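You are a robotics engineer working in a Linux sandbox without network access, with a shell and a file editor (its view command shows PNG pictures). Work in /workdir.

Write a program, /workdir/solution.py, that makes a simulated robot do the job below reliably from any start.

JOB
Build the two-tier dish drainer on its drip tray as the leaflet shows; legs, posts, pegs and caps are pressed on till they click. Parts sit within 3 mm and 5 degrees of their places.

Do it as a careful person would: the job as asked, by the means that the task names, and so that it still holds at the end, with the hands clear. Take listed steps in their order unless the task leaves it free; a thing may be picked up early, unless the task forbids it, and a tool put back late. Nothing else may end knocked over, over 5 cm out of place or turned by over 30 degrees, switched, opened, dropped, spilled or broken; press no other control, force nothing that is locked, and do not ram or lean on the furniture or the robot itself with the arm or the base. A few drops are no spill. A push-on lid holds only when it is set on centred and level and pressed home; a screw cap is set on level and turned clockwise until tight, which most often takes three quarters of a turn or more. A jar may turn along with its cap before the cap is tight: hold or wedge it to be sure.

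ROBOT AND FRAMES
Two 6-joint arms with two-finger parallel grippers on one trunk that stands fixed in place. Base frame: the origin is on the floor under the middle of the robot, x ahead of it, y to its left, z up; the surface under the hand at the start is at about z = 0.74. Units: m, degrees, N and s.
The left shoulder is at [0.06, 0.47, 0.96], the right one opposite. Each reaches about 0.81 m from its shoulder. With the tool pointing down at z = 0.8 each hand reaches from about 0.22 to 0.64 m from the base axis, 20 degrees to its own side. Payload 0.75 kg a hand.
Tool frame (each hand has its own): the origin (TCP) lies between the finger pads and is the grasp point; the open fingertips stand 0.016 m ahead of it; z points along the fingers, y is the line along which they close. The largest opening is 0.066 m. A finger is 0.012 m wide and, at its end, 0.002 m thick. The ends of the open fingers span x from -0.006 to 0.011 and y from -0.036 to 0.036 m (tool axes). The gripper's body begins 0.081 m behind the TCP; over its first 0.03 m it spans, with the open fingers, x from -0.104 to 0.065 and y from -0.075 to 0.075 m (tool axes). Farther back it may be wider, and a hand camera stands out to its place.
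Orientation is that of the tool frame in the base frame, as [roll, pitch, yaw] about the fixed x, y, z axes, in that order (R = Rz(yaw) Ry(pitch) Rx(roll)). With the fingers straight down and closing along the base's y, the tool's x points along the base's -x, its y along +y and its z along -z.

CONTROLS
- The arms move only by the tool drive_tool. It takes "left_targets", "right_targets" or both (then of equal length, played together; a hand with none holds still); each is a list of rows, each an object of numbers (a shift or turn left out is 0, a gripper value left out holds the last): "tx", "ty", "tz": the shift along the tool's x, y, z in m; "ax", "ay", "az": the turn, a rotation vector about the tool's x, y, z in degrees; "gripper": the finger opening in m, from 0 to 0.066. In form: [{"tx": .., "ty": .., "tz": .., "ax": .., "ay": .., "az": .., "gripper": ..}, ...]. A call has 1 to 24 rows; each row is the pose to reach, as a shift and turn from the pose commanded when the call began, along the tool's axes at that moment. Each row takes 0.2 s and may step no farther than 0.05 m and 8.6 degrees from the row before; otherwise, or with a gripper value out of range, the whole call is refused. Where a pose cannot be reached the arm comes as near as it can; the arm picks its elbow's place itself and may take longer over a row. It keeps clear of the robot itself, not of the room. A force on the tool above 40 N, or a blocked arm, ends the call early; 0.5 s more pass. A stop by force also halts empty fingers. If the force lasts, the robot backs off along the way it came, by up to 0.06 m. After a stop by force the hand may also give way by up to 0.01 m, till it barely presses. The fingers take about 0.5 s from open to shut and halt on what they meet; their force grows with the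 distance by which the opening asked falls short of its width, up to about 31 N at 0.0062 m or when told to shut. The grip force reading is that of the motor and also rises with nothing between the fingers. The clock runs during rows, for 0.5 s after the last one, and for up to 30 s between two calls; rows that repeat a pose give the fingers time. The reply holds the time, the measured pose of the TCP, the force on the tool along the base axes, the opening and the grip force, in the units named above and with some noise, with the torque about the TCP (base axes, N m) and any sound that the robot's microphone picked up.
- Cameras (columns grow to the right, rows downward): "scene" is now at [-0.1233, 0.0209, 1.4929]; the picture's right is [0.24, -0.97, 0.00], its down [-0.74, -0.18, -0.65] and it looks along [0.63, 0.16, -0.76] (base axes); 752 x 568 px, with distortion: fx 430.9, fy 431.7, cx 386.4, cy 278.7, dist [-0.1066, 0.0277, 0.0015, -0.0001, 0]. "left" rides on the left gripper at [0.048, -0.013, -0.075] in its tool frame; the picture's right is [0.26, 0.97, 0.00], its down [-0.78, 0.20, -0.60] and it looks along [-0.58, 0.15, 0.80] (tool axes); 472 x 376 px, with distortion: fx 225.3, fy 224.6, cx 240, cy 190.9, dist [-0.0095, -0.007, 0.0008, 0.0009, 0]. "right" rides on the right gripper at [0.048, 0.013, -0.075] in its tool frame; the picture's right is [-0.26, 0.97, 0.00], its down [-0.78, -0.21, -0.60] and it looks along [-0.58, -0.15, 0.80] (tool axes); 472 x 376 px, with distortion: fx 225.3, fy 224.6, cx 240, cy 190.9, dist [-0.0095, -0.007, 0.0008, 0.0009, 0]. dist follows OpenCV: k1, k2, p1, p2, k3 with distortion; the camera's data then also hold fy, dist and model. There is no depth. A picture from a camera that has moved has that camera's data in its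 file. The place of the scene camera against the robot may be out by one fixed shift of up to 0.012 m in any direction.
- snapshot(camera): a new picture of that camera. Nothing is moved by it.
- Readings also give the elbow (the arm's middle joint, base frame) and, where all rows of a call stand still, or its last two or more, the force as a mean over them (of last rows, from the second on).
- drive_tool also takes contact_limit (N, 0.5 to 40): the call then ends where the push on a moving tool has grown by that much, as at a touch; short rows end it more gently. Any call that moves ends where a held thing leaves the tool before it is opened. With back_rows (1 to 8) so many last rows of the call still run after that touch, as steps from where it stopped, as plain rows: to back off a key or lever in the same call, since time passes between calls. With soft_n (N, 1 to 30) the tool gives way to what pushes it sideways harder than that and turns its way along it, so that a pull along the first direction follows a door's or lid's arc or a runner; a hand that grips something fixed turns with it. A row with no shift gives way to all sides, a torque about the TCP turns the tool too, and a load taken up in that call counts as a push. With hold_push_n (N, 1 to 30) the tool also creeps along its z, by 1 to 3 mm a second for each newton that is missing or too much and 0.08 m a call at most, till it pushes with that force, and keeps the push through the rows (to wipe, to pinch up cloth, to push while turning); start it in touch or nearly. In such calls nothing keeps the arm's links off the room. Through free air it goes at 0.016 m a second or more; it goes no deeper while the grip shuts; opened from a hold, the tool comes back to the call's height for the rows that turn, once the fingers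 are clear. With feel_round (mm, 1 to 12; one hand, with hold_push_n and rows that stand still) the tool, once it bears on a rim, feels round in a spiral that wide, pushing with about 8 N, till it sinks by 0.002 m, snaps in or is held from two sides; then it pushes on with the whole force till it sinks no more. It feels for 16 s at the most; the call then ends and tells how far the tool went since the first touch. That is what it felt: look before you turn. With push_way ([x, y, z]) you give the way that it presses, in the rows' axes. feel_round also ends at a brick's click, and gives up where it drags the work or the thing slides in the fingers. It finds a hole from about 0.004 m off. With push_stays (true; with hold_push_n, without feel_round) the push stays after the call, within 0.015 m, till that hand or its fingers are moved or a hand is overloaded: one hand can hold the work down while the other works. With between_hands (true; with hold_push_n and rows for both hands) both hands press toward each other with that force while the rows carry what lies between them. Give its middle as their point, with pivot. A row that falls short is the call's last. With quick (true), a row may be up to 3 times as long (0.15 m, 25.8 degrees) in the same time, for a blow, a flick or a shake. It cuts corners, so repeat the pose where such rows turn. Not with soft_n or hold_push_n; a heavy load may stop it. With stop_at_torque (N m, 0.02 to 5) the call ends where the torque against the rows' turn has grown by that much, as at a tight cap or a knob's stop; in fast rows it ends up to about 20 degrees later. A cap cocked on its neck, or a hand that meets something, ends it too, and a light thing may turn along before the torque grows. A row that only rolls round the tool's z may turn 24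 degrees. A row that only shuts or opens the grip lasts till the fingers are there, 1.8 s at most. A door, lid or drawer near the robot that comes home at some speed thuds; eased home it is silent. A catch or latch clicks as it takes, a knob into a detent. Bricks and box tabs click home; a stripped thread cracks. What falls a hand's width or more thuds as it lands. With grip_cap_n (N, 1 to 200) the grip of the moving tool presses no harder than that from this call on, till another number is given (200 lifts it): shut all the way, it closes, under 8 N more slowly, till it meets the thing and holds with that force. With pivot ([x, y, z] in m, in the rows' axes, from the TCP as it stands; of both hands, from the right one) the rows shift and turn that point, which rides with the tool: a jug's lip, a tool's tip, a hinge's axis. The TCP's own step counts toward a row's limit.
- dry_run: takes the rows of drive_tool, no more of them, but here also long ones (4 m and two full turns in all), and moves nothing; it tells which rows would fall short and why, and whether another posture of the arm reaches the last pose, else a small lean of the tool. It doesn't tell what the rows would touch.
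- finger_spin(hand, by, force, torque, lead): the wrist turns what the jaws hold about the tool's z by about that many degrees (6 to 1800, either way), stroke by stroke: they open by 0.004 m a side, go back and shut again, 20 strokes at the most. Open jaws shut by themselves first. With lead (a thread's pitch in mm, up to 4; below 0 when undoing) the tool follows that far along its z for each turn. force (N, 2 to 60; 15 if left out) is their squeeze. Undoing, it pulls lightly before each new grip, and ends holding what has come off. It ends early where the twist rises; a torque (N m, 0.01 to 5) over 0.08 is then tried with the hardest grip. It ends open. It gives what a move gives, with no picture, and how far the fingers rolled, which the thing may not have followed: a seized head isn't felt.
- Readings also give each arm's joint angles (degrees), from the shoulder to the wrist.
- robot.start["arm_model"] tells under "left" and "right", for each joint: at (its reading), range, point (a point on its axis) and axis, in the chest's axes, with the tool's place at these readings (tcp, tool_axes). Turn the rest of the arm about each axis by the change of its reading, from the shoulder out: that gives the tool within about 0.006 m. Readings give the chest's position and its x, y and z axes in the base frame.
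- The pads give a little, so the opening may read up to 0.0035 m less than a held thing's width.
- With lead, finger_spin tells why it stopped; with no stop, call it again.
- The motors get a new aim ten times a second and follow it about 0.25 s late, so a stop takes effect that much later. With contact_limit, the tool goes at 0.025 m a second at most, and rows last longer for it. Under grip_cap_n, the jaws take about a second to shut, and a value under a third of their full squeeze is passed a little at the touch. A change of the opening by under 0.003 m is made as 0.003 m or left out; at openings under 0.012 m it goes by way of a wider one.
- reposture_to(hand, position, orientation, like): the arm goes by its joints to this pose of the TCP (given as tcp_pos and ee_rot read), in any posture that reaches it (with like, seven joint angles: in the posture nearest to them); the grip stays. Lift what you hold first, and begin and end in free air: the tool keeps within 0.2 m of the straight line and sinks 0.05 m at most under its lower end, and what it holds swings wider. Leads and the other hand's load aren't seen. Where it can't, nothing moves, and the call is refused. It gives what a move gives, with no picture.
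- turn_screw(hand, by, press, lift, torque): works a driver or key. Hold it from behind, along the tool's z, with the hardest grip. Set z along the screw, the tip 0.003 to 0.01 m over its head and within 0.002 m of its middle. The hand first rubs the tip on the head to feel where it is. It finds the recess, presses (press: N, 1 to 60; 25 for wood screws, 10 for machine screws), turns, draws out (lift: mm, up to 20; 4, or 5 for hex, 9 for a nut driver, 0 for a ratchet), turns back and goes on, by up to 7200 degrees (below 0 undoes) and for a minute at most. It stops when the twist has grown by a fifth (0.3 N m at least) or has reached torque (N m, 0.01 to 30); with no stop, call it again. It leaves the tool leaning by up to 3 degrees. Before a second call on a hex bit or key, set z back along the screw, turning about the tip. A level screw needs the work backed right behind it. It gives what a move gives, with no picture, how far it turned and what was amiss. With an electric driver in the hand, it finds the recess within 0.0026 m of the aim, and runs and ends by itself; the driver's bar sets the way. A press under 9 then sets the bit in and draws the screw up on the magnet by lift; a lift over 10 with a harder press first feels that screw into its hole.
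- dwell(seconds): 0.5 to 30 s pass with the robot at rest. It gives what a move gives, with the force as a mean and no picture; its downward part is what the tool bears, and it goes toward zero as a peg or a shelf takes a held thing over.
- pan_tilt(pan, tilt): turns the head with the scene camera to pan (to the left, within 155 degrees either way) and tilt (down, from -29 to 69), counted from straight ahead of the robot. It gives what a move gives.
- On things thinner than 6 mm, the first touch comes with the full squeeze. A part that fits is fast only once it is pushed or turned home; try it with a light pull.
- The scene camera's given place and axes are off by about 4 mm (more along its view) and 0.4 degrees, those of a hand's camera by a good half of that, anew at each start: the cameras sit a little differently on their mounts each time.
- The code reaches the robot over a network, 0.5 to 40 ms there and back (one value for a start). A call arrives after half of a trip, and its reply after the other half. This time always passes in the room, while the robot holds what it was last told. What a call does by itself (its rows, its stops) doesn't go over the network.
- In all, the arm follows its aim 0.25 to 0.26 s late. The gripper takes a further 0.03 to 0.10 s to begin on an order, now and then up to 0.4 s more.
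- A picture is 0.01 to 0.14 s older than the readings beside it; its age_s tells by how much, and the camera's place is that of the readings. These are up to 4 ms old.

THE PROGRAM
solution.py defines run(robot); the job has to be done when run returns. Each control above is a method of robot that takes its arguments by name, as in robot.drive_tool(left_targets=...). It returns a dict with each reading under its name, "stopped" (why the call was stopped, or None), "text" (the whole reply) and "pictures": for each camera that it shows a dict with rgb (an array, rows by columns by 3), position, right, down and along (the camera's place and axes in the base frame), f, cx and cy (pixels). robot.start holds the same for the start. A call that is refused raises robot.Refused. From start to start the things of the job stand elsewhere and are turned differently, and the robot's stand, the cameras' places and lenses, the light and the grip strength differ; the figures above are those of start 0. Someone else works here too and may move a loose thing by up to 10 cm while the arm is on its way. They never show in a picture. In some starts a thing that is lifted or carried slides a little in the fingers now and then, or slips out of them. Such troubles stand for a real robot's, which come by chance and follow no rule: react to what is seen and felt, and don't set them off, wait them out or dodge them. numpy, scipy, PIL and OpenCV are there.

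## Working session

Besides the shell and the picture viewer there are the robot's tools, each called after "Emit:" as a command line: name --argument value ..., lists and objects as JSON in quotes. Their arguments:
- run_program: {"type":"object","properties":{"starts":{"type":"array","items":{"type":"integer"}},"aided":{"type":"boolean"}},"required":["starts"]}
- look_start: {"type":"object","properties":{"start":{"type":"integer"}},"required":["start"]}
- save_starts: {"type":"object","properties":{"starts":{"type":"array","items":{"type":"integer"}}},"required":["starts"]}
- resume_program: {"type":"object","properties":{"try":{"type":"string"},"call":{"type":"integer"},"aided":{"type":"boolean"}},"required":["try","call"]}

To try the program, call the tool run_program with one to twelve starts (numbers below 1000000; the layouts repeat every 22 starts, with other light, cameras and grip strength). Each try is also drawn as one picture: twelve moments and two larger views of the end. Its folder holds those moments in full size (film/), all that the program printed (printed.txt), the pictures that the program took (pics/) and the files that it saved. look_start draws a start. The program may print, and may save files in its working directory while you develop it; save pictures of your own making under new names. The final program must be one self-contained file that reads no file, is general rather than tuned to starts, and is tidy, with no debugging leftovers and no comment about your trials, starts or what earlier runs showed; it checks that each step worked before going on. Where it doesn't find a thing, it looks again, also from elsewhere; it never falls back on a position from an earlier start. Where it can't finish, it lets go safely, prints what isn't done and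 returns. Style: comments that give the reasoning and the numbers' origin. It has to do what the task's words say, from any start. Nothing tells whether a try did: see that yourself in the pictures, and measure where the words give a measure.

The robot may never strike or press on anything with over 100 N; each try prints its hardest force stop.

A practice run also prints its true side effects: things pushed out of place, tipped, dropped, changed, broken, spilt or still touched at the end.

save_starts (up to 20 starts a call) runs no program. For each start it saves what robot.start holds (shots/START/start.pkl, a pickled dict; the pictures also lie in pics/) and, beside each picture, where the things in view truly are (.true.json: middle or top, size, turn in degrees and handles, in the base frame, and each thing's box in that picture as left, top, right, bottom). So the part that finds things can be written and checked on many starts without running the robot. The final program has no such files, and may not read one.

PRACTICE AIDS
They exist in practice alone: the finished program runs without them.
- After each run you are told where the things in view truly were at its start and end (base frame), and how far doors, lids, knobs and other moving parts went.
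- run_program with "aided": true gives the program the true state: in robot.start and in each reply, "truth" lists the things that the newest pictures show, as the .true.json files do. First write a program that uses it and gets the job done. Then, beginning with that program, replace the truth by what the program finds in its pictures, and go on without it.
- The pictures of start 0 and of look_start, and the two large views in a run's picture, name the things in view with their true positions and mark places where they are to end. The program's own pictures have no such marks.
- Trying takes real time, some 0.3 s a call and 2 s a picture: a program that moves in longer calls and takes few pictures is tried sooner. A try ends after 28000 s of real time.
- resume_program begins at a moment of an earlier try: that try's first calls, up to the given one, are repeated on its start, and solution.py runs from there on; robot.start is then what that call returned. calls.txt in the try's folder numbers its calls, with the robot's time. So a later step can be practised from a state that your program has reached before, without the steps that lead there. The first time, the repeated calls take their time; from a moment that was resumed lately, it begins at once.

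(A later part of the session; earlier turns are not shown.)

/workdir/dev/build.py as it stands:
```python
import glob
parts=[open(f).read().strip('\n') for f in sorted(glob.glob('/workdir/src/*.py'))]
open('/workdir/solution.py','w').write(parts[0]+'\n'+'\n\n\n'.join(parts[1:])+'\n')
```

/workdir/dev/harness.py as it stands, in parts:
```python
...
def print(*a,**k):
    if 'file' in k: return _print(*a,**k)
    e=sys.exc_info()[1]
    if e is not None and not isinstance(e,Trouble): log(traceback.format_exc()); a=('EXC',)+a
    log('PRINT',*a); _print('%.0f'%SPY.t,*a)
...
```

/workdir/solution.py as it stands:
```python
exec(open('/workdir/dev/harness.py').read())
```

Emit:
run_program --starts '[526]' --aided true

```text
start 526: the program ran to its end; ended at 430 s after 224 calls; force stops 0; side effects: none; picture: runs/047_start526/film.png
truly, at the start (base frame, m): drip tray middle [0.49, 0.02, 0.751], turned -90.0 degrees; cutlery cup middle [0.653, -0.298, 0.783], turned -43.0 degrees; plate tier middle [0.439, 0.35, 0.761], turned -90.0 degrees; glass tier middle [0.455, -0.403, 0.761], turned -89.0 degrees; short leg middle [0.297, -0.124, 0.75], turned 34.0 degrees; long post middle [0.609, 0.441, 0.801], turned -93.0 degrees; corner cap middle [0.332, -0.309, 0.751], turned 125.0 degrees; short leg middle [0.302, -0.025, 0.75], turned 145.0 degrees; long post middle [0.606, 0.383, 0.801], turned -93.0 degrees; corner cap middle [0.617, 0.038, 0.751], turned -4.0 degrees; short leg middle [0.291, 0.201, 0.75], turned 94.0 degrees; long post middle [0.603, 0.325, 0.801], turned -93.0 degrees; corner cap middle [0.3, 0.029, 0.751], turned 137.0 degrees; short leg middle [0.377, -0.072, 0.75], turned 82.0 degrees; long post middle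 [0.6, 0.267, 0.801], turned -93.0 degrees; corner cap middle [0.368, 0.047, 0.751], turned 151.0 degrees
truly, at the end (base frame, m): drip tray middle [0.489, 0.02, 0.751], turned -90.0 degrees; cutlery cup middle [0.653, -0.298, 0.783], turned -43.0 degrees; plate tier middle [0.439, 0.35, 0.761], turned -90.0 degrees; glass tier middle [0.455, -0.404, 0.761], turned -88.0 degrees; short leg middle [0.424, -0.055, 0.771], turned -169.0 degrees; long post middle [0.609, 0.441, 0.801], turned -93.0 degrees; corner cap middle [0.332, -0.309, 0.751], turned 125.0 degrees; short leg middle [0.366, -0.486, 0.761], turned -162.0 degrees; long post middle [0.606, 0.383, 0.801], turned -93.0 degrees; corner cap middle [0.327, 0.1, 0.751], turned 42.0 degrees; short leg middle [0.554, 0.165, 0.771], turned -158.0 degrees; long post middle [0.603, 0.325, 0.801], turned -93.0 degrees; corner cap middle [0.3, 0.029, 0.751], turned 137.0 degrees; short leg middle [0.554, -0.055, 0.771], turned 180.0 degrees; long post middle [0.6, 0.267, 0.801], turned -93.0 degrees; corner cap middle [0.368, 0.047, 0.751], turned 151.0 degrees
401 Looking the work over: forced
410 Looking the work over: forced
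410 Looking the work over: forced
410 Looking the work over: forced
410 Looking the work over: forced
430 built 3 of 18, cpu 48
```

```bash
cd /workdir && grep -E "AGAIN|LAY|LAID|touched|push (16|20)|PRINT|drive_tool|reposture" runs/047_start526/log.txt | cut -c1-200 | tail -40
```

```text
115  257.8    [drive_tool] None | heard: snap
142  303.7    [drive_tool] None | heard: snap
177  362.1    [drive_tool] None | DEAF
180  363.5    push 16 at [ 1.7 -1.4 -0.3] axis [-2.1  1.6] F [-1.1 -0.7 23.4] open 19.7
182  364.9    push 20 at [ 1.8 -1.5 -0.4] axis [-2.4  1.9] F [-0.6 -0.8 27.2] open 19.7
183  366.4  AGAIN
198  376.9    push 16 at [ 2.2 -1.1 -0.2] axis [-2.6  2.8] F [ 3.9  3.7 18.9] open 19.7
200  378.3    push 20 at [ 2.8 -1.8 -0.1] axis [-3.3  3.5] F [ 4.4  5.1 20.3] open 19.7
201  379.8  AGAIN -> True
214  400.9 PRINT Looking the work over: forced
218  410.1 PRINT Looking the work over: forced
218  410.1 PRINT Looking the work over: forced
218  410.1 PRINT Looking the work over: forced
218  410.1 PRINT Looking the work over: forced
218  410.1 LAY DOWN [ 400.9 -499.1 1050.4]
219  421.7    [drive_tool] stopped in row 23 (right hand): the force on the tool changed by as much as was asked; the commanded pose now lies on the row's line, as far along as the tool got | stopped 
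219  421.7 touched 0.27935049306022264 [ 400.6 -501.9  798.8] [0.  1.3 3.3]
221  424.5 LAID [ 403.2 -501.7  840.7]
224  429.5 PRINT built 3 of 18, cpu 48
```

```bash
cd /workdir && echo '{"drop":{}}' > dev/conf.json && python dev/build.py && cp solution.py dev/solution_v2.py && wc solution.py && grep -nE "open\(|pickle|truth|glob|print\(" solution.py; python -m pyflakes solution.py 2>/dev/null | head; python -c "
import solution; print('imports ok')"
```

```text
  2401  17033 126917 solution.py
2392:            print(f"Looking the work over: {trouble}")
2399:        print("Not done: " + ", ".join(f"{count} x {kind}" for kind, count in job.undone().items()))
2401:        print("The drainer is built: every part was seen on its seat, and legs, posts, pegs and caps were pressed home.")
imports ok
```

Emit:
run_program --starts '[600,601,602,603,604,605,606,607,608,609]'

```text
start 600: the program ran to its end; ended at 978 s after 562 calls; force stops 0; side effects: none; picture: runs/048_start600/film.png
truly, at the start (base frame, m): drip tray middle [0.484, -0.135, 0.751], turned -93.0 degrees; cutlery cup middle [0.633, -0.183, 0.783], turned 112.0 degrees; plate tier middle [0.457, 0.174, 0.761], turned -90.0 degrees; glass tier middle [0.483, -0.499, 0.761], turned -92.0 degrees; short leg middle [0.308, 0.19, 0.75], turned -166.0 degrees; long post middle [0.634, 0.283, 0.801], turned -86.0 degrees; corner cap middle [0.344, -0.391, 0.751], turned -142.0 degrees; short leg middle [0.334, 0.04, 0.75], turned 142.0 degrees; long post middle [0.639, 0.225, 0.801], turned -86.0 degrees; corner cap middle [0.351, -0.127, 0.751], turned -95.0 degrees; short leg middle [0.33, -0.027, 0.75], turned 178.0 degrees; long post middle [0.643, 0.168, 0.801], turned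 -86.0 degrees; corner cap middle [0.287, -0.128, 0.751], turned 152.0 degrees; short leg middle [0.309, -0.27, 0.75], turned 167.0 degrees; long post middle [0.648, 0.11, 0.801], turned -86.0 degrees; corner cap middle [0.331, -0.073, 0.751], turned -94.0 degrees
truly, at the end (base frame, m): drip tray middle [0.477, -0.138, 0.751], turned -93.0 degrees; cutlery cup middle [0.469, -0.263, 0.789], turned 168.0 degrees; plate tier middle [0.479, -0.103, 0.801], turned -93.0 degrees; glass tier middle [0.479, -0.104, 0.926], turned -93.0 degrees; short leg middle [0.42, 0.01, 0.771], turned 176.0 degrees; long post middle [0.537, -0.217, 0.864], turned 53.0 degrees; corner cap middle [0.344, -0.391, 0.751], turned -142.0 degrees; long post middle [0.42, 0.01, 0.864], turned -129.0 degrees; corner cap middle [0.351, -0.127, 0.751], turned -95.0 degrees; short leg middle [0.538, -0.217, 0.771], turned 156.0 degrees; long post middle [0.55, 0.003, 0.864], turned -112.0 degrees; corner cap middle [0.287, -0.128, 0.751], turned 152.0 degrees; short leg middle [0.408, -0.21, 0.771], turned 170.0 degrees; long post middle [0.408, -0.209, 0.864], turned -100.0 degrees; corner cap middle [0.331, -0.073, 0.751], turned -94.0 degrees; drying peg middle [0.478, -0.103, 0.945], turned 178.0 degrees
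Looking the work over: the peg slipped out of the right hand
Looking the work over: there is no way for the right arm
Looking the work over: there is no way for the right arm
Looking the work over: there is no way for the right arm
Looking the work over: there is no way for the right arm
Looking the work over: there is no way for the right arm
Looking the work over: there is no way for the right arm
Looking the work over: there is no way for the right arm
Looking the work over: there is no way for the right arm
Looking the work over: there is no way for the right arm
Looking the work over: there is no way for the right arm
Looking the work over: there is no way for the right arm
Looking the work over: there is no way for the right arm
Not done: 1 x peg, 4 x cap

start 601: the program ran to its end; ended at 1175 s after 685 calls; force stops 0; side effects: none; picture: runs/048_start601/film.png
truly, at the start (base frame, m): drip tray middle [0.49, -0.13, 0.751], turned -90.0 degrees; cutlery cup middle [0.62, -0.477, 0.783], turned 87.0 degrees; plate tier middle [0.344, 0.243, 0.761], turned 126.0 degrees; glass tier middle [0.391, -0.55, 0.761], turned -131.0 degrees; short leg middle [0.641, -0.136, 0.75], turned -171.0 degrees; long post middle [0.639, 0.194, 0.801], turned -89.0 degrees; corner cap middle [0.363, -0.287, 0.751], turned 13.0 degrees; short leg middle [0.368, 0.059, 0.75], turned 108.0 degrees; long post middle [0.64, 0.136, 0.801], turned -89.0 degrees; corner cap middle [0.319, -0.337, 0.751], turned -39.0 degrees; short leg middle [0.276, -0.105, 0.75], turned 84.0 degrees; long post middle [0.641, 0.078, 0.801], turned -89.0 degrees; corner cap middle [0.348, -0.117, 0.751], turned 91.0 degrees; short leg middle [0.344, -0.045, 0.75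], turned 26.0 degrees; long post middle [0.641, 0.02, 0.801], turned -89.0 degrees; corner cap middle [0.315, -0.289, 0.751], turned -63.0 degrees
truly, at the end (base frame, m): drip tray middle [0.486, -0.135, 0.751], turned -91.0 degrees; cutlery cup middle [0.486, -0.261, 0.789], turned 140.0 degrees; plate tier middle [0.486, -0.1, 0.801], turned -91.0 degrees; glass tier middle [0.486, -0.1, 0.926], turned 89.0 degrees; short leg middle [0.421, -0.209, 0.771], turned 172.0 degrees; long post middle [0.55, -0.211, 0.864], turned -5.0 degrees; corner cap middle [0.419, -0.209, 0.946], turned -22.0 degrees; short leg middle [0.551, -0.211, 0.771], turned -121.0 degrees; long post middle [0.422, 0.011, 0.864], turned -92.0 degrees; corner cap middle [0.549, -0.211, 0.946], turned -95.0 degrees; long post middle [0.42, -0.209, 0.864], turned -76.0 degrees; corner cap middle [0.552, 0.009, 0.946], turned 174.0 degrees; short leg middle [0.423, 0.011, 0.771], turned -83.0 degrees; long post middle [0.552, 0.009, 0.864], turned -80.0 degrees; corner cap middle [0.422, 0.011, 0.946], turned -108.0 degrees; drying peg middle [0.486, -0.034, 0.945], turned -156.0 degrees
The drainer is built: every part was seen on its seat, and legs, posts, pegs and caps were pressed home.

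start 602: the program ran to its end; ended at 965 s after 565 calls; force stops 0; side effects: none; picture: runs/048_start602/film.png
truly, at the start (base frame, m): drip tray middle [0.513, 0.076, 0.751], turned -91.0 degrees; cutlery cup middle [0.576, -0.351, 0.783], turned -180.0 degrees; plate tier middle [0.44, 0.392, 0.761], turned -90.0 degrees; glass tier middle [0.396, -0.369, 0.761], turned 117.0 degrees; short leg middle [0.368, 0.024, 0.75], turned 4.0 degrees; long post middle [0.568, 0.467, 0.801], turned -83.0 degrees; corner cap middle [0.334, -0.189, 0.751], turned 3.0 degrees; short leg middle [0.3, 0.352, 0.75], turned 54.0 degrees; long post middle [0.575, 0.41, 0.801], turned -83.0 degrees; corner cap middle [0.282, -0.13, 0.751], turned 94.0 degrees; short leg middle [0.292, 0.139, 0.75], turned 94.0 degrees; long post middle [0.582, 0.352, 0.801], turned -83.0 degrees; corner cap middle [0.456, -0.135, 0.751], turned 147.0 degrees; short leg middle [0.317, 0.248, 0.75], turned -51.0 degrees; long post middle [0.589, 0.294, 0.801], turned -83.0 degrees; corner cap middle [0.365, 0.141, 0.751], turned -125.0 degrees
truly, at the end (base frame, m): drip tray middle [0.51, 0.078, 0.751], turned -91.0 degrees; cutlery cup middle [0.507, -0.048, 0.789], turned -156.0 degrees; plate tier middle [0.511, 0.114, 0.801], turned -91.0 degrees; glass tier middle [0.512, 0.114, 0.926], turned -91.0 degrees; short leg middle [0.443, 0.005, 0.771], turned 76.0 degrees; long post middle [0.444, 0.005, 0.864], turned -97.0 degrees; corner cap middle [0.574, 0.002, 0.946], turned -57.0 degrees; short leg middle [0.449, 0.225, 0.771], turned -160.0 degrees; long post middle [0.574, 0.002, 0.864], turned -175.0 degrees; corner cap middle [0.58, 0.222,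 0.946], turned 164.0 degrees; short leg middle [0.579, 0.221, 0.771], turned -139.0 degrees; long post middle [0.579, 0.222, 0.864], turned -84.0 degrees; corner cap middle [0.444, 0.006, 0.946], turned 122.0 degrees; long post middle [0.449, 0.225, 0.864], turned -114.0 degrees; corner cap middle [0.45, 0.226, 0.946], turned -133.0 degrees; drying peg middle [0.51, 0.048, 0.945], turned -155.0 degrees
The drainer is built: every part was seen on its seat, and legs, posts, pegs and caps were pressed home.

start 603: the program ran to its end; ended at 1085 s after 641 calls; force stops 0; side effects: none; picture: runs/048_start603/film.png
truly, at the start (base frame, m): drip tray middle [0.49, -0.03, 0.751], turned -90.0 degrees; cutlery cup middle [0.621, -0.375, 0.783], turned -43.0 degrees; plate tier middle [0.386, 0.341, 0.761], turned 2.0 degrees; glass tier middle [0.368, -0.373, 0.761], turned -67.0 degrees; short leg middle [0.622, -0.185, 0.75], turned -15.0 degrees; long post middle [0.649, 0.294, 0.801], turned -95.0 degrees; corner cap middle [0.392, 0.168, 0.751], turned 156.0 degrees; short leg middle [0.357, 0.007, 0.75], turned 119.0 degrees; long post middle [0.644, 0.236, 0.801], turned -95.0 degrees; corner cap middle [0.284, -0.098, 0.751], turned 166.0 degrees; short leg middle [0.28, 0.125, 0.75], turned -10.0 degrees; long post middle [0.638, 0.179, 0.801], turned -95.0 degrees; corner cap middle [0.337, -0.052, 0.751], turned -7.0 degrees; short leg middle [0.444, 0.215, 0.75], turned 114.0 degrees; long post middle [0.633, 0.121, 0.801], turned -95.0 degrees; corner cap middle [0.293, 0.041, 0.751], turned 27.0 degrees
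truly, at the end (base frame, m): drip tray middle [0.488, -0.031, 0.751], turned -90.0 degrees; cutlery cup middle [0.488, -0.155, 0.789], turned 8.0 degrees; plate tier middle [0.488, 0.004, 0.801], turned 90.0 degrees; glass tier middle [0.488, 0.004, 0.926], turned 90.0 degrees; short leg middle [0.553, -0.106, 0.771], turned -107.0 degrees; long post middle [0.423, 0.114, 0.864], turned -96.0 degrees; corner cap middle [0.553, 0.114, 0.946], turned -159.0 degrees; short leg middle [0.423, -0.106, 0.771], turned 153.0 degrees; long post middle [0.423, -0.106, 0.864], turned -151.0 degrees; corner cap middle [0.423, -0.106, 0.946], turned 116.0 degrees; short leg middle [0.553, 0.114, 0.771], turned 111.0 degrees; long post middle [0.553, 0.114, 0.864], turned -100.0 degrees; corner cap middle [0.553, -0.106, 0.946], turned 11.0 degrees; short leg middle [0.423, 0.114, 0.771], turned 53.0 degrees; long post middle [0.553, -0.106, 0.864], turned -146.0 degrees; corner cap middle [0.423, 0.114, 0.946], turned 62.0 degrees
The drainer is built: every part was seen on its seat, and legs, posts, pegs and caps were pressed home.

start 604: the program ran to its end; ended at 1276 s after 745 calls; force stops 0; side effects: none; picture: runs/048_start604/film.png
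truly, at the start (base frame, m): drip tray middle [0.502, -0.124, 0.751], turned -90.0 degrees; cutlery cup middle [0.741, -0.359, 0.783], turned -137.0 degrees; plate tier middle [0.426, 0.228, 0.761], turned 114.0 degrees; glass tier middle [0.433, -0.579, 0.761], turned 87.0 degrees; short leg middle [0.358, -0.128, 0.75], turned 29.0 degrees; long post middle [0.596, 0.275, 0.801], turned -93.0 degrees; corner cap middle [0.329, -0.194, 0.751], turned -108.0 degrees; short leg middle [0.646, -0.193, 0.75], turned -169.0 degrees; long post middle [0.593, 0.217, 0.801], turned -93.0 degrees; corner cap middle [0.324, -0.259, 0.751], turned 136.0 degrees; short leg middle [0.296, -0.095, 0.75], turned 88.0 degrees; long post middle [0.59, 0.159, 0.801], turned -93.0 degrees; corner cap middle [0.342, -0.023, 0.751], turned -56.0 degrees; short leg middle [0.324, -0.32, 0.75], turned -53.0 degrees; long post middle [0.586, 0.101, 0.801], turned -93.0 degrees; corner cap middle [0.351, -0.375, 0.751], turned -150.0 degrees
truly, at the end (base frame, m): drip tray middle [0.499, -0.128, 0.751], turned -90.0 degrees; cutlery cup middle [0.5, -0.253, 0.789], turned -58.0 degrees; plate tier middle [0.499, -0.092, 0.801], turned 89.0 degrees; glass tier middle [0.499, -0.092, 0.926], turned -91.0 degrees; long post middle [0.435, 0.018, 0.864], turned -123.0 degrees; corner cap middle [0.433, -0.201, 0.946], turned -98.0 degrees; short leg middle [0.564, -0.203, 0.771], turned 144.0 degrees; long post middle [0.563, -0.203, 0.864], turned -23.0 degrees; corner cap middle [0.563, -0.202, 0.946], turned -163.0 degrees; short leg middle [0.434, -0.202, 0.771], turned 158.0 degrees; long post middle [0.433, -0.202, 0.864], turned -104.0 degrees; corner cap middle [0.565,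 0.018, 0.946], turned -63.0 degrees; short leg middle [0.434, 0.018, 0.771], turned -162.0 degrees; long post middle [0.565, 0.017, 0.864], turned -129.0 degrees; corner cap middle [0.435, 0.019, 0.946], turned -39.0 degrees; drying peg middle [0.499, -0.157, 0.946], turned -122.0 degrees
Looking the work over: the right hand has no room
Looking the work over: the plate tier slipped out of the left hand
Looking the work over: the glass tier slipped out of the right hand
The drainer is built: every part was seen on its seat, and legs, posts, pegs and caps were pressed home.

start 605: the program ran to its end; ended at 1221 s after 701 calls; force stops 0; side effects: none; picture: runs/048_start605/film.png
truly, at the start (base frame, m): drip tray middle [0.493, -0.12, 0.751], turned -89.0 degrees; cutlery cup middle [0.695, -0.473, 0.783], turned -45.0 degrees; plate tier middle [0.432, 0.188, 0.761], turned -90.0 degrees; glass tier middle [0.386, -0.527, 0.761], turned -103.0 degrees; short leg middle [0.634, -0.151, 0.75], turned 47.0 degrees; long post middle [0.58, 0.289, 0.801], turned -94.0 degrees; corner cap middle [0.359, -0.35, 0.751], turned -125.0 degrees; short leg middle [0.647, 0.059, 0.75], turned 38.0 degrees; long post middle [0.576, 0.231, 0.801], turned -94.0 degrees; corner cap middle [0.359, -0.143, 0.751], turned -93.0 degrees; short leg middle [0.315, 0.141, 0.75], turned 17.0 degrees; long post middle [0.572, 0.173, 0.801], turned -94.0 degrees; corner cap middle [0.357, -0.092, 0.751], turned 17.0 degrees; short leg middle [0.279, 0.031, 0.75], turned 6.0 degrees; long post middle [0.568, 0.115, 0.801], turned -94.0 degrees; corner cap middle [0.289, -0.318, 0.751], turned -30.0 degrees
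truly, at the end (base frame, m): drip tray middle [0.49, -0.12, 0.751], turned -89.0 degrees; cutlery cup middle [0.494, -0.245, 0.789], turned 47.0 degrees; plate tier middle [0.49, -0.085, 0.801], turned -89.0 degrees; glass tier middle [0.49, -0.084, 0.926], turned 91.0 degrees; short leg middle [0.557, -0.194, 0.771], turned 162.0 degrees; long post middle [0.423, 0.024, 0.864], turned -95.0 degrees; corner cap middle [0.557, -0.193, 0.946], turned 159.0 degrees; long post middle [0.557, -0.193, 0.864], turned -21.0 degrees; corner cap middle [0.423, 0.025, 0.946], turned -43.0 degrees; short leg middle [0.423, 0.023, 0.771], turned -177.0 degrees; long post middle [0.553, 0.027, 0.864], turned -126.0 degrees; corner cap middle [0.553, 0.027, 0.946], turned 20.0 degrees; short leg middle [0.427, -0.197, 0.771], turned 171.0 degrees; long post middle [0.427, -0.196, 0.864], turned -174.0 degrees; corner cap middle [0.427, -0.195, 0.946], turned 15.0 degrees; drying peg middle [0.49, -0.084, 0.945], turned -98.0 degrees
The drainer is built: every part was seen on its seat, and legs, posts, pegs and caps were pressed home.

start 606: the program ran to its end; ended at 479 s after 232 calls; force stops 0; side effects: none; picture: runs/048_start606/film.png
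truly, at the start (base frame, m): drip tray middle [0.54, -0.13, 0.751], turned -90.0 degrees; cutlery cup middle [0.648, -0.356, 0.783], turned -133.0 degrees; plate tier middle [0.502, 0.193, 0.761], turned -90.0 degrees; glass tier middle [0.501, -0.583, 0.761], turned -46.0 degrees; short leg middle [0.338, 0.037, 0.75], turned 163.0 degrees; long post middle [0.671, 0.289, 0.801], turned -97.0 degrees; corner cap middle [0.346, -0.283, 0.751], turned 113.0 degrees; short leg middle [0.409, -0.082, 0.75], turned -124.0 degrees; long post middle [0.664, 0.231, 0.801], turned -97.0 degrees; corner cap middle [0.397, 0.015, 0.751], turned 114.0 degrees; short leg middle [0.382, 0.159, 0.75], turned -148.0 degrees; long post middle [0.657, 0.174, 0.801], turned -97.0 degrees; corner cap middle [0.316, -0.139, 0.751], turned -125.0 degrees; short leg middle [0.379, -0.192, 0.75], turned -102.0 degrees; long post middle [0.65, 0.116, 0.801], turned -97.0 degrees; corner cap middle [0.346, -0.405, 0.751], turned -12.0 degrees
truly, at the end (base frame, m): drip tray middle [0.59, -0.134, 0.751], turned -88.0 degrees; cutlery cup middle [0.648, -0.356, 0.783], turned -133.0 degrees; plate tier middle [0.502, 0.193, 0.761], turned -90.0 degrees; glass tier middle [0.501, -0.583, 0.761], turned -46.0 degrees; short leg middle [0.528, -0.211, 0.771], turned 177.0 degrees; long post middle [0.671, 0.289, 0.801], turned -97.0 degrees; corner cap middle [0.346, -0.283, 0.751], turned 113.0 degrees; short leg middle [0.409, -0.082, 0.75], turned -124.0 degrees; long post middle [0.664, 0.231, 0.801], turned -97.0 degrees; corner cap middle [0.397, 0.015, 0.751], turned 114.0 degrees; short leg middle [0.519, 0.009, 0.771], turned 161.0 degrees; long post middle [0.657, 0.174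, 0.801], turned -97.0 degrees; corner cap middle [0.316, -0.139, 0.751], turned -125.0 degrees; short leg middle [0.658, -0.206, 0.771], turned 16.0 degrees; long post middle [0.65, 0.116, 0.801], turned -97.0 degrees; corner cap middle [0.346, -0.405, 0.751], turned -12.0 degrees
Looking the work over: the right camera does not find the tray
Looking the work over: the leg slipped out of the right hand
Looking the work over: no leg can be brought to its seat
Looking the work over: no leg can be brought to its seat
Looking the work over: no leg can be brought to its seat
Not done: 1 x leg, 1 x plate tier, 1 x cup, 4 x post, 1 x glass tier, 3 x peg, 4 x cap

start 607: the program ran to its end; ended at 1271 s after 718 calls; force stops 0; side effects: none; picture: runs/048_start607/film.png
truly, at the start (base frame, m): drip tray middle [0.49, -0.08, 0.751], turned -90.0 degrees; cutlery cup middle [0.654, -0.413, 0.783], turned -113.0 degrees; plate tier middle [0.383, 0.241, 0.761], turned -104.0 degrees; glass tier middle [0.382, -0.394, 0.761], turned 177.0 degrees; short leg middle [0.336, -0.031, 0.75], turned -71.0 degrees; long post middle [0.579, 0.336, 0.801], turned -95.0 degrees; corner cap middle [0.638, -0.132, 0.751], turned -100.0 degrees; short leg middle [0.626, -0.033, 0.75], turned 68.0 degrees; long post middle [0.574, 0.278, 0.801], turned -95.0 degrees; corner cap middle [0.58, -0.348, 0.751], turned -22.0 degrees; short leg middle [0.308, -0.095, 0.75], turned 122.0 degrees; long post middle [0.569, 0.22, 0.801], turned -95.0 degrees; corner cap middle [0.285, 0.007, 0.751], turned 157.0 degrees; short leg middle [0.314, -0.175, 0.75], turned 13.0 degrees; long post middle [0.563, 0.162, 0.801], turned -95.0 degrees; corner cap middle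 [0.606, -0.181, 0.751], turned -52.0 degrees
truly, at the end (base frame, m): drip tray middle [0.487, -0.082, 0.751], turned -90.0 degrees; cutlery cup middle [0.487, -0.207, 0.789], turned -59.0 degrees; plate tier middle [0.487, -0.048, 0.801], turned 90.0 degrees; glass tier middle [0.487, -0.048, 0.926], turned 90.0 degrees; long post middle [0.422, 0.062, 0.864], turned -156.0 degrees; corner cap middle [0.552, -0.158, 0.946], turned -72.0 degrees; short leg middle [0.421, 0.063, 0.771], turned 113.0 degrees; long post middle [0.422, -0.158, 0.864], turned 173.0 degrees; corner cap middle [0.422, -0.158, 0.946], turned 0.0 degrees; short leg middle [0.552, -0.157, 0.771], turned 171.0 degrees; long post middle [0.552, -0.157, 0.864], turned -24.0 degrees; corner cap middle [0.551, 0.062, 0.946], turned -70.0 degrees; short leg middle [0.422, -0.157, 0.771], turned 113.0 degrees; long post middle [0.552, 0.063, 0.864], turned -95.0 degrees; corner cap middle [0.421, 0.062, 0.946], turned -66.0 degrees; drying peg middle [0.487, 0.018, 0.945], turned -171.0 degrees
Looking the work over: the leg slipped out of the right hand
Looking the work over: the left hand has no room
Looking the work over: the right hand has no room
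Looking the work over: the cap slipped out of the right hand
Looking the work over: the right hand has no room
The drainer is built: every part was seen on its seat, and legs, posts, pegs and caps were pressed home.

start 608: the program ran to its end; ended at 912 s after 499 calls; force stops 0; side effects: none; picture: runs/048_start608/film.png
truly, at the start (base frame, m): drip tray middle [0.521, -0.097, 0.751], turned -94.0 degrees; cutlery cup middle [0.583, -0.621, 0.783], turned -32.0 degrees; plate tier middle [0.442, 0.23, 0.761], turned -94.0 degrees; glass tier middle [0.359, -0.44, 0.761], turned 133.0 degrees; short leg middle [0.334, -0.024, 0.75], turned 40.0 degrees; long post middle [0.62, 0.32, 0.801], turned -96.0 degrees; corner cap middle [0.307, 0.134, 0.751], turned -147.0 degrees; short leg middle [0.302, -0.189, 0.75], turned -98.0 degrees; long post middle [0.614, 0.262, 0.801], turned -96.0 degrees; corner cap middle [0.658, -0.25, 0.751], turned 117.0 degrees; short leg middle [0.32, 0.043, 0.75], turned 60.0 degrees; long post middle [0.608, 0.205, 0.801], turned -96.0 degrees; corner cap middle [0.387, -0.189, 0.751], turned 117.0 degrees; short leg middle [0.297, -0.088, 0.75], turned 107.0 degrees; long post middle [0.602, 0.147, 0.801], turned -96.0 degrees; corner cap middle [0.36, -0.128, 0.751], turned 39.0 degrees
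truly, at the end (base frame, m): drip tray middle [0.517, -0.098, 0.751], turned -94.0 degrees; cutlery cup middle [0.509, -0.223, 0.789], turned 49.0 degrees; plate tier middle [0.52, -0.063, 0.801], turned -94.0 degrees; glass tier middle [0.52, -0.063, 0.926], turned -94.0 degrees; short leg middle [0.463, 0.051, 0.771], turned -104.0 degrees; long post middle [0.577, -0.177, 0.864], turned 166.0 degrees; corner cap middle [0.307, 0.134, 0.751], turned -147.0 degrees; short leg middle [0.577, -0.178, 0.771], turned 174.0 degrees; long post middle [0.463, 0.051, 0.864], turned -100.0 degrees; corner cap middle [0.658, -0.25, 0.751], turned 117.0 degrees; short leg middle [0.593, 0.042, 0.771], turned 168.0 degrees; long post middle [0.447, -0.168, 0.864], turned -159.0 degrees; corner cap middle [0.387, -0.189, 0.751], turned 117.0 degrees; short leg middle [0.447, -0.168, 0.771], turned 169.0 degrees; long post middle [0.592, 0.042, 0.864], turned -123.0 degrees; corner cap middle [0.36, -0.128, 0.751], turned 39.0 degrees
Looking the work over: the right arm stopped: stopped in row 20 (right hand): the held thing left the tool; the commanded pose is now the measured one
Looking the work over: the post slipped out of the left hand
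Looking the work over: no peg can be brought to its seat
Looking the work over: no peg can be brought to its seat
Looking the work over: no peg can be brought to its seat
Not done: 1 x peg, 4 x cap

start 609: the program ran to its end; ended at 1161 s after 676 calls; force stops 0; side effects: none; picture: runs/048_start609/film.png
truly, at the start (base frame, m): drip tray middle [0.49, -0.03, 0.751], turned -90.0 degrees; cutlery cup middle [0.628, -0.541, 0.783], turned -147.0 degrees; plate tier middle [0.457, 0.284, 0.761], turned -95.0 degrees; glass tier middle [0.44, -0.352, 0.761], turned -90.0 degrees; short leg middle [0.606, -0.051, 0.75], turned -109.0 degrees; long post middle [0.588, 0.383, 0.801], turned -89.0 degrees; corner cap middle [0.345, 0.123, 0.751], turned 65.0 degrees; short leg middle [0.314, 0.202, 0.75], turned -78.0 degrees; long post middle [0.589, 0.325, 0.801], turned -89.0 degrees; corner cap middle [0.633, -0.134, 0.751], turned -176.0 degrees; short leg middle [0.322, 0.341, 0.75], turned -88.0 degrees; long post middle [0.59, 0.267, 0.801], turned -89.0 degrees; corner cap middle [0.289, -0.359, 0.751], turned -48.0 degrees; short leg middle [0.337, 0.01, 0.75], turned -66.0 degrees; long post middle [0.591, 0.209, 0.801], turned -89.0 degrees; corner cap middle [0.294, -0.062, 0.751], turned 112.0 degrees
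truly, at the end (base frame, m): drip tray middle [0.486, -0.026, 0.751], turned -91.0 degrees; cutlery cup middle [0.485, -0.151, 0.789], turned -78.0 degrees; plate tier middle [0.486, 0.01, 0.801], turned -91.0 degrees; glass tier middle [0.486, 0.01, 0.926], turned 89.0 degrees; short leg middle [0.422, 0.12, 0.771], turned 64.0 degrees; long post middle [0.55, -0.101, 0.864], turned -91.0 degrees; corner cap middle [0.422, 0.12, 0.946], turned 105.0 degrees; short leg middle [0.552, 0.118, 0.771], turned -172.0 degrees; long post middle [0.552, 0.119, 0.864], turned -78.0 degrees; corner cap middle [0.42, -0.1, 0.946], turned 170.0 degrees; short leg middle [0.42, -0.1, 0.771], turned 143.0 degrees; long post middle [0.42, -0.1, 0.864], turned -157.0 degrees; corner cap middle [0.55, -0.101, 0.946], turned -97.0 degrees; long post middle [0.422, 0.12, 0.864], turned -121.0 degrees; corner cap middle [0.552, 0.119, 0.946], turned 136.0 degrees; drying peg middle [0.487, 0.076, 0.945], turned -143.0 degrees
Looking the work over: the peg slipped out of the right hand
Looking the work over: the cap is not where it was
The drainer is built: every part was seen on its seat, and legs, posts, pegs and caps were pressed home.
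```

```bash
cd /workdir; for r in 600 606 608; do echo == $r; ls runs/048_start$r; ls runs/048_start$r/pics | wc -l; tail -25 runs/048_start$r/calls.txt | cut -c1-200; done
```

```text
== 600
calls.txt
film
film.png
pics
printed.txt
solution.py
378
538 937.8 s drive_tool
539 941.9 s drive_tool
540 941.9 s snapshot
541 942.3 s snapshot
542 945.4 s snapshot
543 945.8 s snapshot
544 948.8 s snapshot
545 949.1 s snapshot
546 952.0 s snapshot
547 952.4 s snapshot
548 955.2 s snapshot
549 955.5 s snapshot
550 958.5 s snapshot
551 958.8 s snapshot
552 961.8 s snapshot
553 962.2 s snapshot
554 964.9 s snapshot
555 965.2 s snapshot
556 968.2 s snapshot
557 968.5 s snapshot
558 971.5 s snapshot
559 971.8 s snapshot
560 974.7 s snapshot
561 975.0 s snapshot
562 978.0 s snapshot
== 606
calls.txt
film
film.png
pics
printed.txt
solution.py
152
208 439.4 s drive_tool
209 441.4 s drive_tool
210 441.4 s snapshot
211 443.2 s drive_tool
212 445.1 s drive_tool
213 447.0 s drive_tool
214 448.5 s drive_tool
215 449.6 s drive_tool
216 449.6 s snapshot
217 451.3 s drive_tool
218 451.3 s snapshot
219 452.7 s drive_tool
220 453.8 s drive_tool
221 454.8 s drive_tool
222 456.9 s drive_tool
223 456.9 s snapshot
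224 457.0 s snapshot
225 462.0 s drive_tool
226 467.3 s drive_tool
227 470.1 s drive_tool
228 470.1 s snapshot
229 471.6 s snapshot
230 474.6 s snapshot
231 476.1 s snapshot
232 478.9 s snapshot
== 608
calls.txt
film
film.png
pics
printed.txt
solution.py
318
475 878.1 s snapshot
476 880.3 s drive_tool
477 881.9 s drive_tool
478 883.0 s drive_tool
479 883.1 s snapshot
480 884.3 s drive_tool
481 884.4 s snapshot
482 885.6 s drive_tool
483 885.6 s snapshot
484 887.1 s drive_tool
485 887.1 s snapshot
486 888.6 s drive_tool
487 889.7 s drive_tool
488 890.9 s drive_tool
489 893.6 s drive_tool
490 893.6 s snapshot
491 893.8 s snapshot
492 898.2 s drive_tool
493 903.7 s drive_tool
494 905.2 s drive_tool
495 905.2 s snapshot
496 905.8 s snapshot
497 908.6 s snapshot
498 909.0 s snapshot
499 911.9 s snapshot
```

View /workdir/runs/048_start600/film.png

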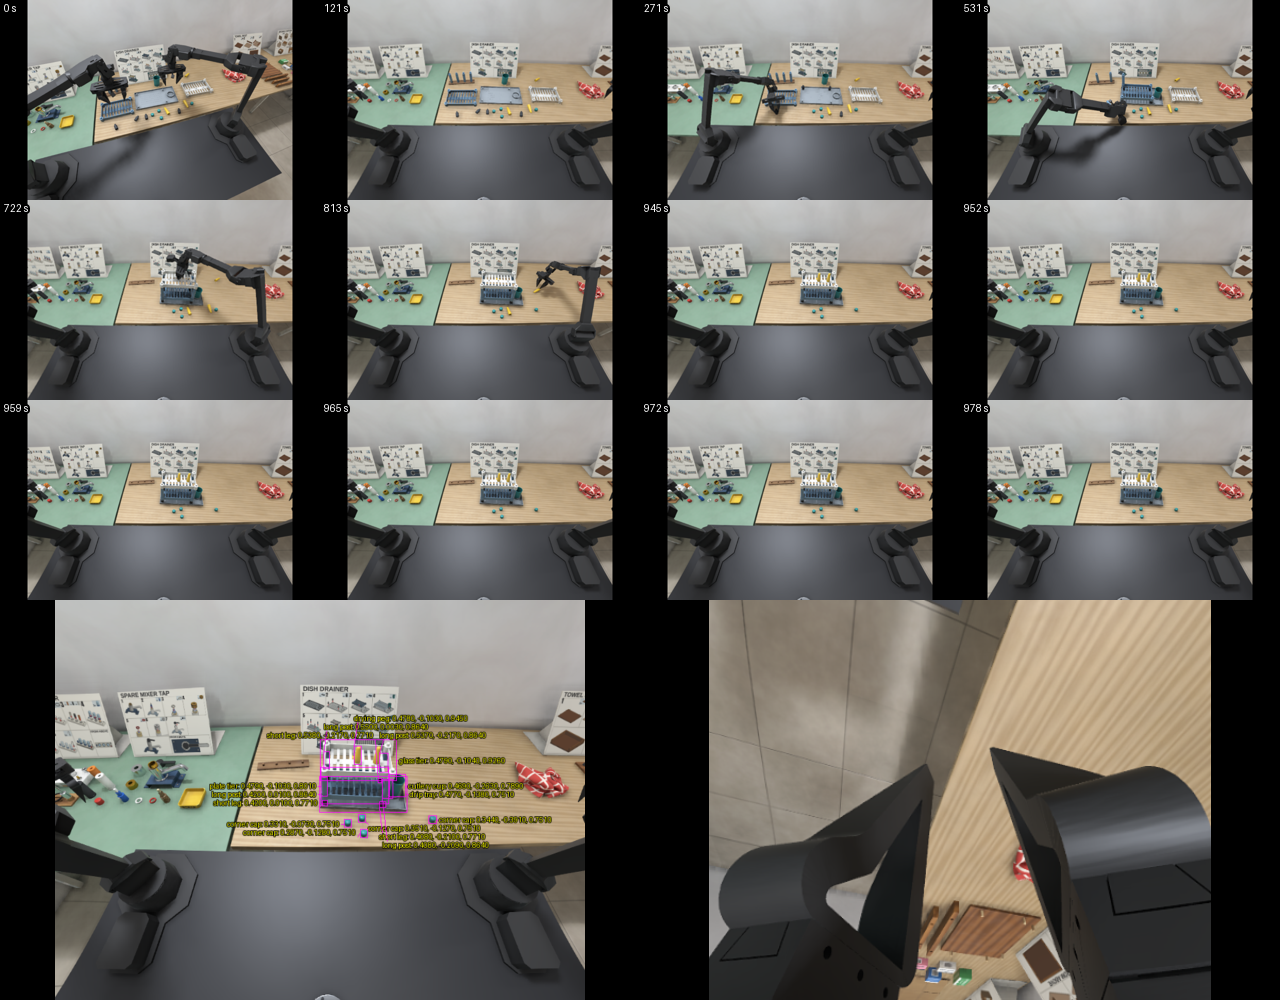

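```bash
cd /workdir && ls runs/048_start600/pics | tail -90 | grep png | tr '\n' ' '; sed -n 505,541p runs/048_start600/calls.txt | tr '\n' ';'; echo; cat dev/mont.py; ls runs/048_start600/film; cat src/i_plans.py
```

```text
514_right.png 517_right.png 522_scene.png 525_right.png 531_right.png 534_right.png 536_right.png 540_right.png 542_right.png 547_right.png 548_scene.png 551_right.png 556_right.png 559_right.png 561_right.png 566_right.png 568_right.png 570_right.png 572_right.png 574_right.png 579_right.png 580_scene.png 583_scene.png 584_scene.png 585_scene.png 586_scene.png 587_scene.png 588_scene.png 589_scene.png 590_scene.png 591_scene.png 592_scene.png 593_scene.png 594_scene.png 595_scene.png 596_scene.png 597_scene.png 598_scene.png 599_scene.png 600_scene.png 601_scene.png 602_scene.png 603_scene.png 604_scene.png 605_scene.png 505 888.8 s snapshot;506 895.4 s drive_tool;507 897.1 s drive_tool;508 897.1 s snapshot;509 898.9 s drive_tool;510 900.6 s drive_tool;511 901.5 s drive_tool;512 903.4 s drive_tool;513 903.5 s snapshot;514 909.0 s drive_tool;515 913.3 s drive_tool;516 913.4 s snapshot;517 915.1 s drive_tool;518 915.1 s snapshot;519 917.2 s drive_tool;520 918.9 s drive_tool;521 920.2 s drive_tool;522 921.4 s drive_tool;523 921.4 s snapshot;524 922.6 s drive_tool;525 922.6 s snapshot;526 923.8 s drive_tool;527 923.9 s snapshot;528 925.1 s drive_tool;529 925.1 s snapshot;530 926.5 s drive_tool;531 926.6 s snapshot;532 928.0 s drive_tool;533 929.1 s drive_tool;534 930.0 s drive_tool;535 932.8 s drive_tool;536 932.8 s snapshot;537 932.9 s snapshot;538 937.8 s drive_tool;539 941.9 s drive_tool;540 941.9 s snapshot;541 942.3 s snapshot;
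import sys,cv2,numpy as np
def mont(ims,out,cols=3,scale=1.0,rot=False):
    ims=[cv2.resize(i[::-1,::-1] if rot else i,None,fx=scale,fy=scale,interpolation=cv2.INTER_CUBIC) for i in ims]
    h=max(i.shape[0] for i in ims); w=max(i.shape[1] for i in ims); rows=(len(ims)+cols-1)//cols
    W=np.zeros((rows*h,cols*w,3),np.uint8)
    for k,i in enumerate(ims): W[k//cols*h:k//cols*h+i.shape[0],k%cols*w:k%cols*w+i.shape[1]]=i
    cv2.imwrite(out,W)
if __name__=='__main__':
    out,cols,scale,rot=sys.argv[1],int(sys.argv[2]),float(sys.argv[3]),int(sys.argv[4])
    ims=[]
    for f in sys.argv[5:]:
        i=cv2.imread(f)
        if rot: i=i[::-1,::-1].copy()
        cv2.putText(i,f.split('/')[-1][:-4],(3,12),0,0.4,(0,0,255),1); ims.append(i)
    mont(ims,out,cols,scale)
00_0s.png
01_121s.png
02_271s.png
03_531s.png
04_722s.png
05_813s.png
06_945s.png
07_952s.png
08_959s.png
09_965s.png
10_972s.png
11_978s.png
# ---------------------------------------------------------------- planning

def seats(points, z):
    return [pose(np.array([x, y, z]) * MM) for x, y in points]


RACK = CORNERS + (RACK_X, 0)
LOWER_Z = STUD_SEAT + LEG_RISE
UPPER_Z = LOWER_Z + TIER_RISE + POST_RISE
# The leaflet's steps 2 to 8, each with its seats in the tray's frame.
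STEPS = {
    "leg": seats(RACK, STUD_SEAT), "plate tier": seats([(RACK_X, 0)], LOWER_Z), "cup": seats([(RING_X, 0)], TRAY_FLOOR),
    "post": seats(RACK, LOWER_Z + TIER_RISE), "glass tier": seats([(RACK_X, 0)], UPPER_Z),
    "peg": seats([(RACK_X + k * PEG_PITCH, 0) for k in (-1, 0, 1)], UPPER_Z + PEG_SEAT),
    "cap": seats(RACK, UPPER_Z + TIER_RISE + 0.8),
}
PRESSED = ("leg", "post", "peg", "cap")
ENTRY = 12.6 * MM   # spigots, and the cup's ring, rise this far over their seats
AWKWARD = 3.8   # a grasp that costs this much has a millimetre or a few degrees to spare
REGRASP = 6.0   # what it costs to put a part down and take it anew, against about 3 for a fair grasp


def holds(arms, world, kind, T, pressing=False):
    """The cost of each hold (an arm with a grasp) on a part at T."""
    return np.concatenate([options(arm, world, kind, T, pressing).min(1) for arm in arms])


def free_places(world, kind, ways=None):
    """[(cost, pose)] for resting a part on the open table; the more room round it, the cheaper."""
    ways = np.concatenate(attitudes(kind, 30 if is_round(kind) else 15)) if ways is None else ways
    pitch, least = (0.05, 0.025) if is_round(kind) else (0.03, 0.01)
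    spots = grid(np.arange(0.28, 0.65, pitch), np.arange(-0.6, 0.61, pitch), [0])
    places = []
    for R in ways:
        T = shifted(at_rest(kind, R), spots)
        points = apply(T, SKINS[kind][::1 if is_round(kind) else 3])
        flat = points.reshape(-1, 3)
        room = (world.distance(flat) * world.clutter.over_wood(flat)).reshape(points.shape[:2]).min(1)
        # A standing post falls over easily, a lying cap or cup rolls, and near the table's edge it may roll off.
        shaky = kind == "post" if R[2, 2] > 0.9 else kind in ("cap", "cup")
        risks = 3 * shaky + is_round(kind) * 0.06 / (spots[:, 0] - EDGE)
        places += [(0.04 / r + risk, P) for r, risk, P in zip(room, risks, T) if r > least]
    return places


class Transfer:
    """Finds the ways to bring a loose thing somewhere else, if need be by way of places on the table."""

    def __init__(self, arms, world, thing):
        self.arms, self.world, self.thing, self.grasps = arms, world.without(thing), thing, GRASPS[thing.kind]
        self.own = np.concatenate([self.grasps.costs + arm.mishaps[thing.kind] for arm in arms])
        self.first = self.own + holds(arms, self.world, thing.kind, thing.pose)

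    def hold(self, h):
        return self.arms[h // len(self.grasps.costs)], h % len(self.grasps.costs)

    def aside(self, future, helps=lambda thing: True):
        """One move to a place where the thing `helps` and is easy to take again in the `future` world, or None."""
        kind, own = self.thing.kind, np.tile(self.grasps.costs - self.grasps.costs.min(), len(self.arms))
        both = self.world.plus(t for t in future.without(self.thing).things if t not in self.world.things)
        rated = []
        for cost, T in free_places(both, kind) if np.isfinite(self.first.min()) else ():
            rough = holds(self.arms, None, kind, T)
            cost += length(T[:2, 3] - self.thing.pose[:2, 3]) + (self.first + rough).min() + (own + rough).min()
            rated.append((cost, T))
        for _, T in sorted(rated, key=lambda r: r[0])[:20]:
            costs = self.first + holds(self.arms, self.world, kind, T)
            if np.isfinite(costs.min()) and (own + holds(self.arms, both, kind, T)).min() < AWKWARD - 0.5:
                if helps(Thing(kind, T)):
                    return [(*self.hold(np.argmin(costs)), T)]
        return None

    def twist(self):
        """(arm, two tool poses in the thing's frame, width) that turn a lying thing toward a hand, or None.

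        Far out the hand has to lean outward, and cannot take what lies across its way. Wide jaws
        that close askew turn the thing some way, and the hand then turns it on by some more.
        """
        thing, best, narrow = self.thing, (np.inf, None), self.grasps.widths[0]
        if abs(thing.pose[2, 2]) > 0.5:
            return None
        # The usual grasps across the axis, and the same moved along it.
        moved = [(shifted(T, along * UP), point * MM + along * UP, abs(along) / 0.02) for along in np.arange(-2, 3) * 8 * MM
                 for poses, point, width in zip(self.grasps.poses, self.grasps.points, self.grasps.widths)
                 if width == narrow and 0.01 < point[2] * MM + along < thing.shape.high[2] - 0.01 for T in poses]
        grasps, pivots, odd = map(np.array, zip(*moved))
        grasps, pivots = thing.pose @ grasps, apply(thing.pose, pivots)

        def turned(rows, by):
            return pose(pivots[rows], turn("z", by)) @ shifted(grasps[rows], -pivots[rows])

        for arm, side, skew in itertools.product(self.arms, (1, -1), (10, 20, 30, 40, 50, 55, 60)):
            width = min((narrow + 0.03 * np.sin(skew * DEG)) / np.cos(skew * DEG), WIDE)
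            rows = np.arange(len(grasps))
            own = rate(arm, self.world.plus([thing]), turned(rows, side * skew), width) + odd
            for narrower in np.arange(narrow, width, 0.012):   # the jaws must not take in a wall too
                rows = rows[np.isfinite(own[rows])]
                own[rows] += 0.01 * rate(arm, self.world, turned(rows, side * skew), narrower)
            for more in (25, 12, 0) if len(rows) else ():
                costs = own[rows] + rate(arm, self.world, turned(rows, side * (skew + more)), narrow + 2 * CLEAR)
                row = rows[np.argmin(costs)]
                tools = inv(thing.pose) @ np.array([turned(row, side * by) for by in (skew, skew + more)])
                after = thing.pose @ tools[1] @ inv(grasps[row]) @ thing.pose
                if self.world.distance(apply(after, SKINS[thing.kind])).min() < 0:
                    continue
                # Best if it can then be taken; else the more it points to the arm, the better.
                askew = abs(wrap(heading(after[:3, 2]) - heading(thing.middle - arm.origin), 180))
                cost = min(holds(self.arms, self.world, thing.kind, after).min(), 12 + askew / 10)
                cost += costs.min() + (skew - more) / 15
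                if cost < best[0]:
                    best = cost, (arm, tools, width)
        return best[1]

    def way(self, last):
        """[(arm, grasp, place)] to end in a hold with the costs `last`, or None; place None is the goal."""
        kind, count = self.thing.kind, len(self.first)
        if not np.isfinite(self.first.min() + last.min()):
            return None
        if (self.first + last).min() < self.first.min() + last.min() + REGRASP:
            return [(*self.hold(np.argmin(self.first + last)), None)]
        places = free_places(self.world, kind)
        rough = np.array([holds(self.arms, None, kind, T) for _, T in places]).reshape(-1, count)
        near = np.array([cost + length(T[:2, 3] - self.thing.pose[:2, 3]) for cost, T in places])
        # Nodes: start, goal, the holds as first taken, the holds as taken again, the places.
        first, again, rest = np.s_[2:2 + count], np.s_[2 + count:2 + 2 * count], np.s_[2 + 2 * count:]
        costs = np.full((2 + 2 * count + len(places),) * 2, np.inf)
        costs[0, first], costs[first, 1], costs[again, 1] = self.first, last, last
        costs[first, rest] = costs[again, rest] = rough.T + near + REGRASP
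        costs[rest, again] = rough + self.own

        def check(i, j):
            if min(i, j) < 2:
                return costs[i, j]
            h, n = (min(i, j) - 2) % count, max(i, j) - 2 - 2 * count
            arm, k = self.hold(h)
            tools = places[n][1] @ self.grasps.poses[k]
            return costs[i, j] - rough[n, h] + rate(arm, self.world, tools, self.grasps.widths[k]).min()

        nodes = cheapest(costs, check) or []
        return [(*self.hold((h - 2) % count), None if n == 1 else places[n - 2 - 2 * count][1])
                for h, n in zip(nodes[1::2], nodes[2::2])]
```

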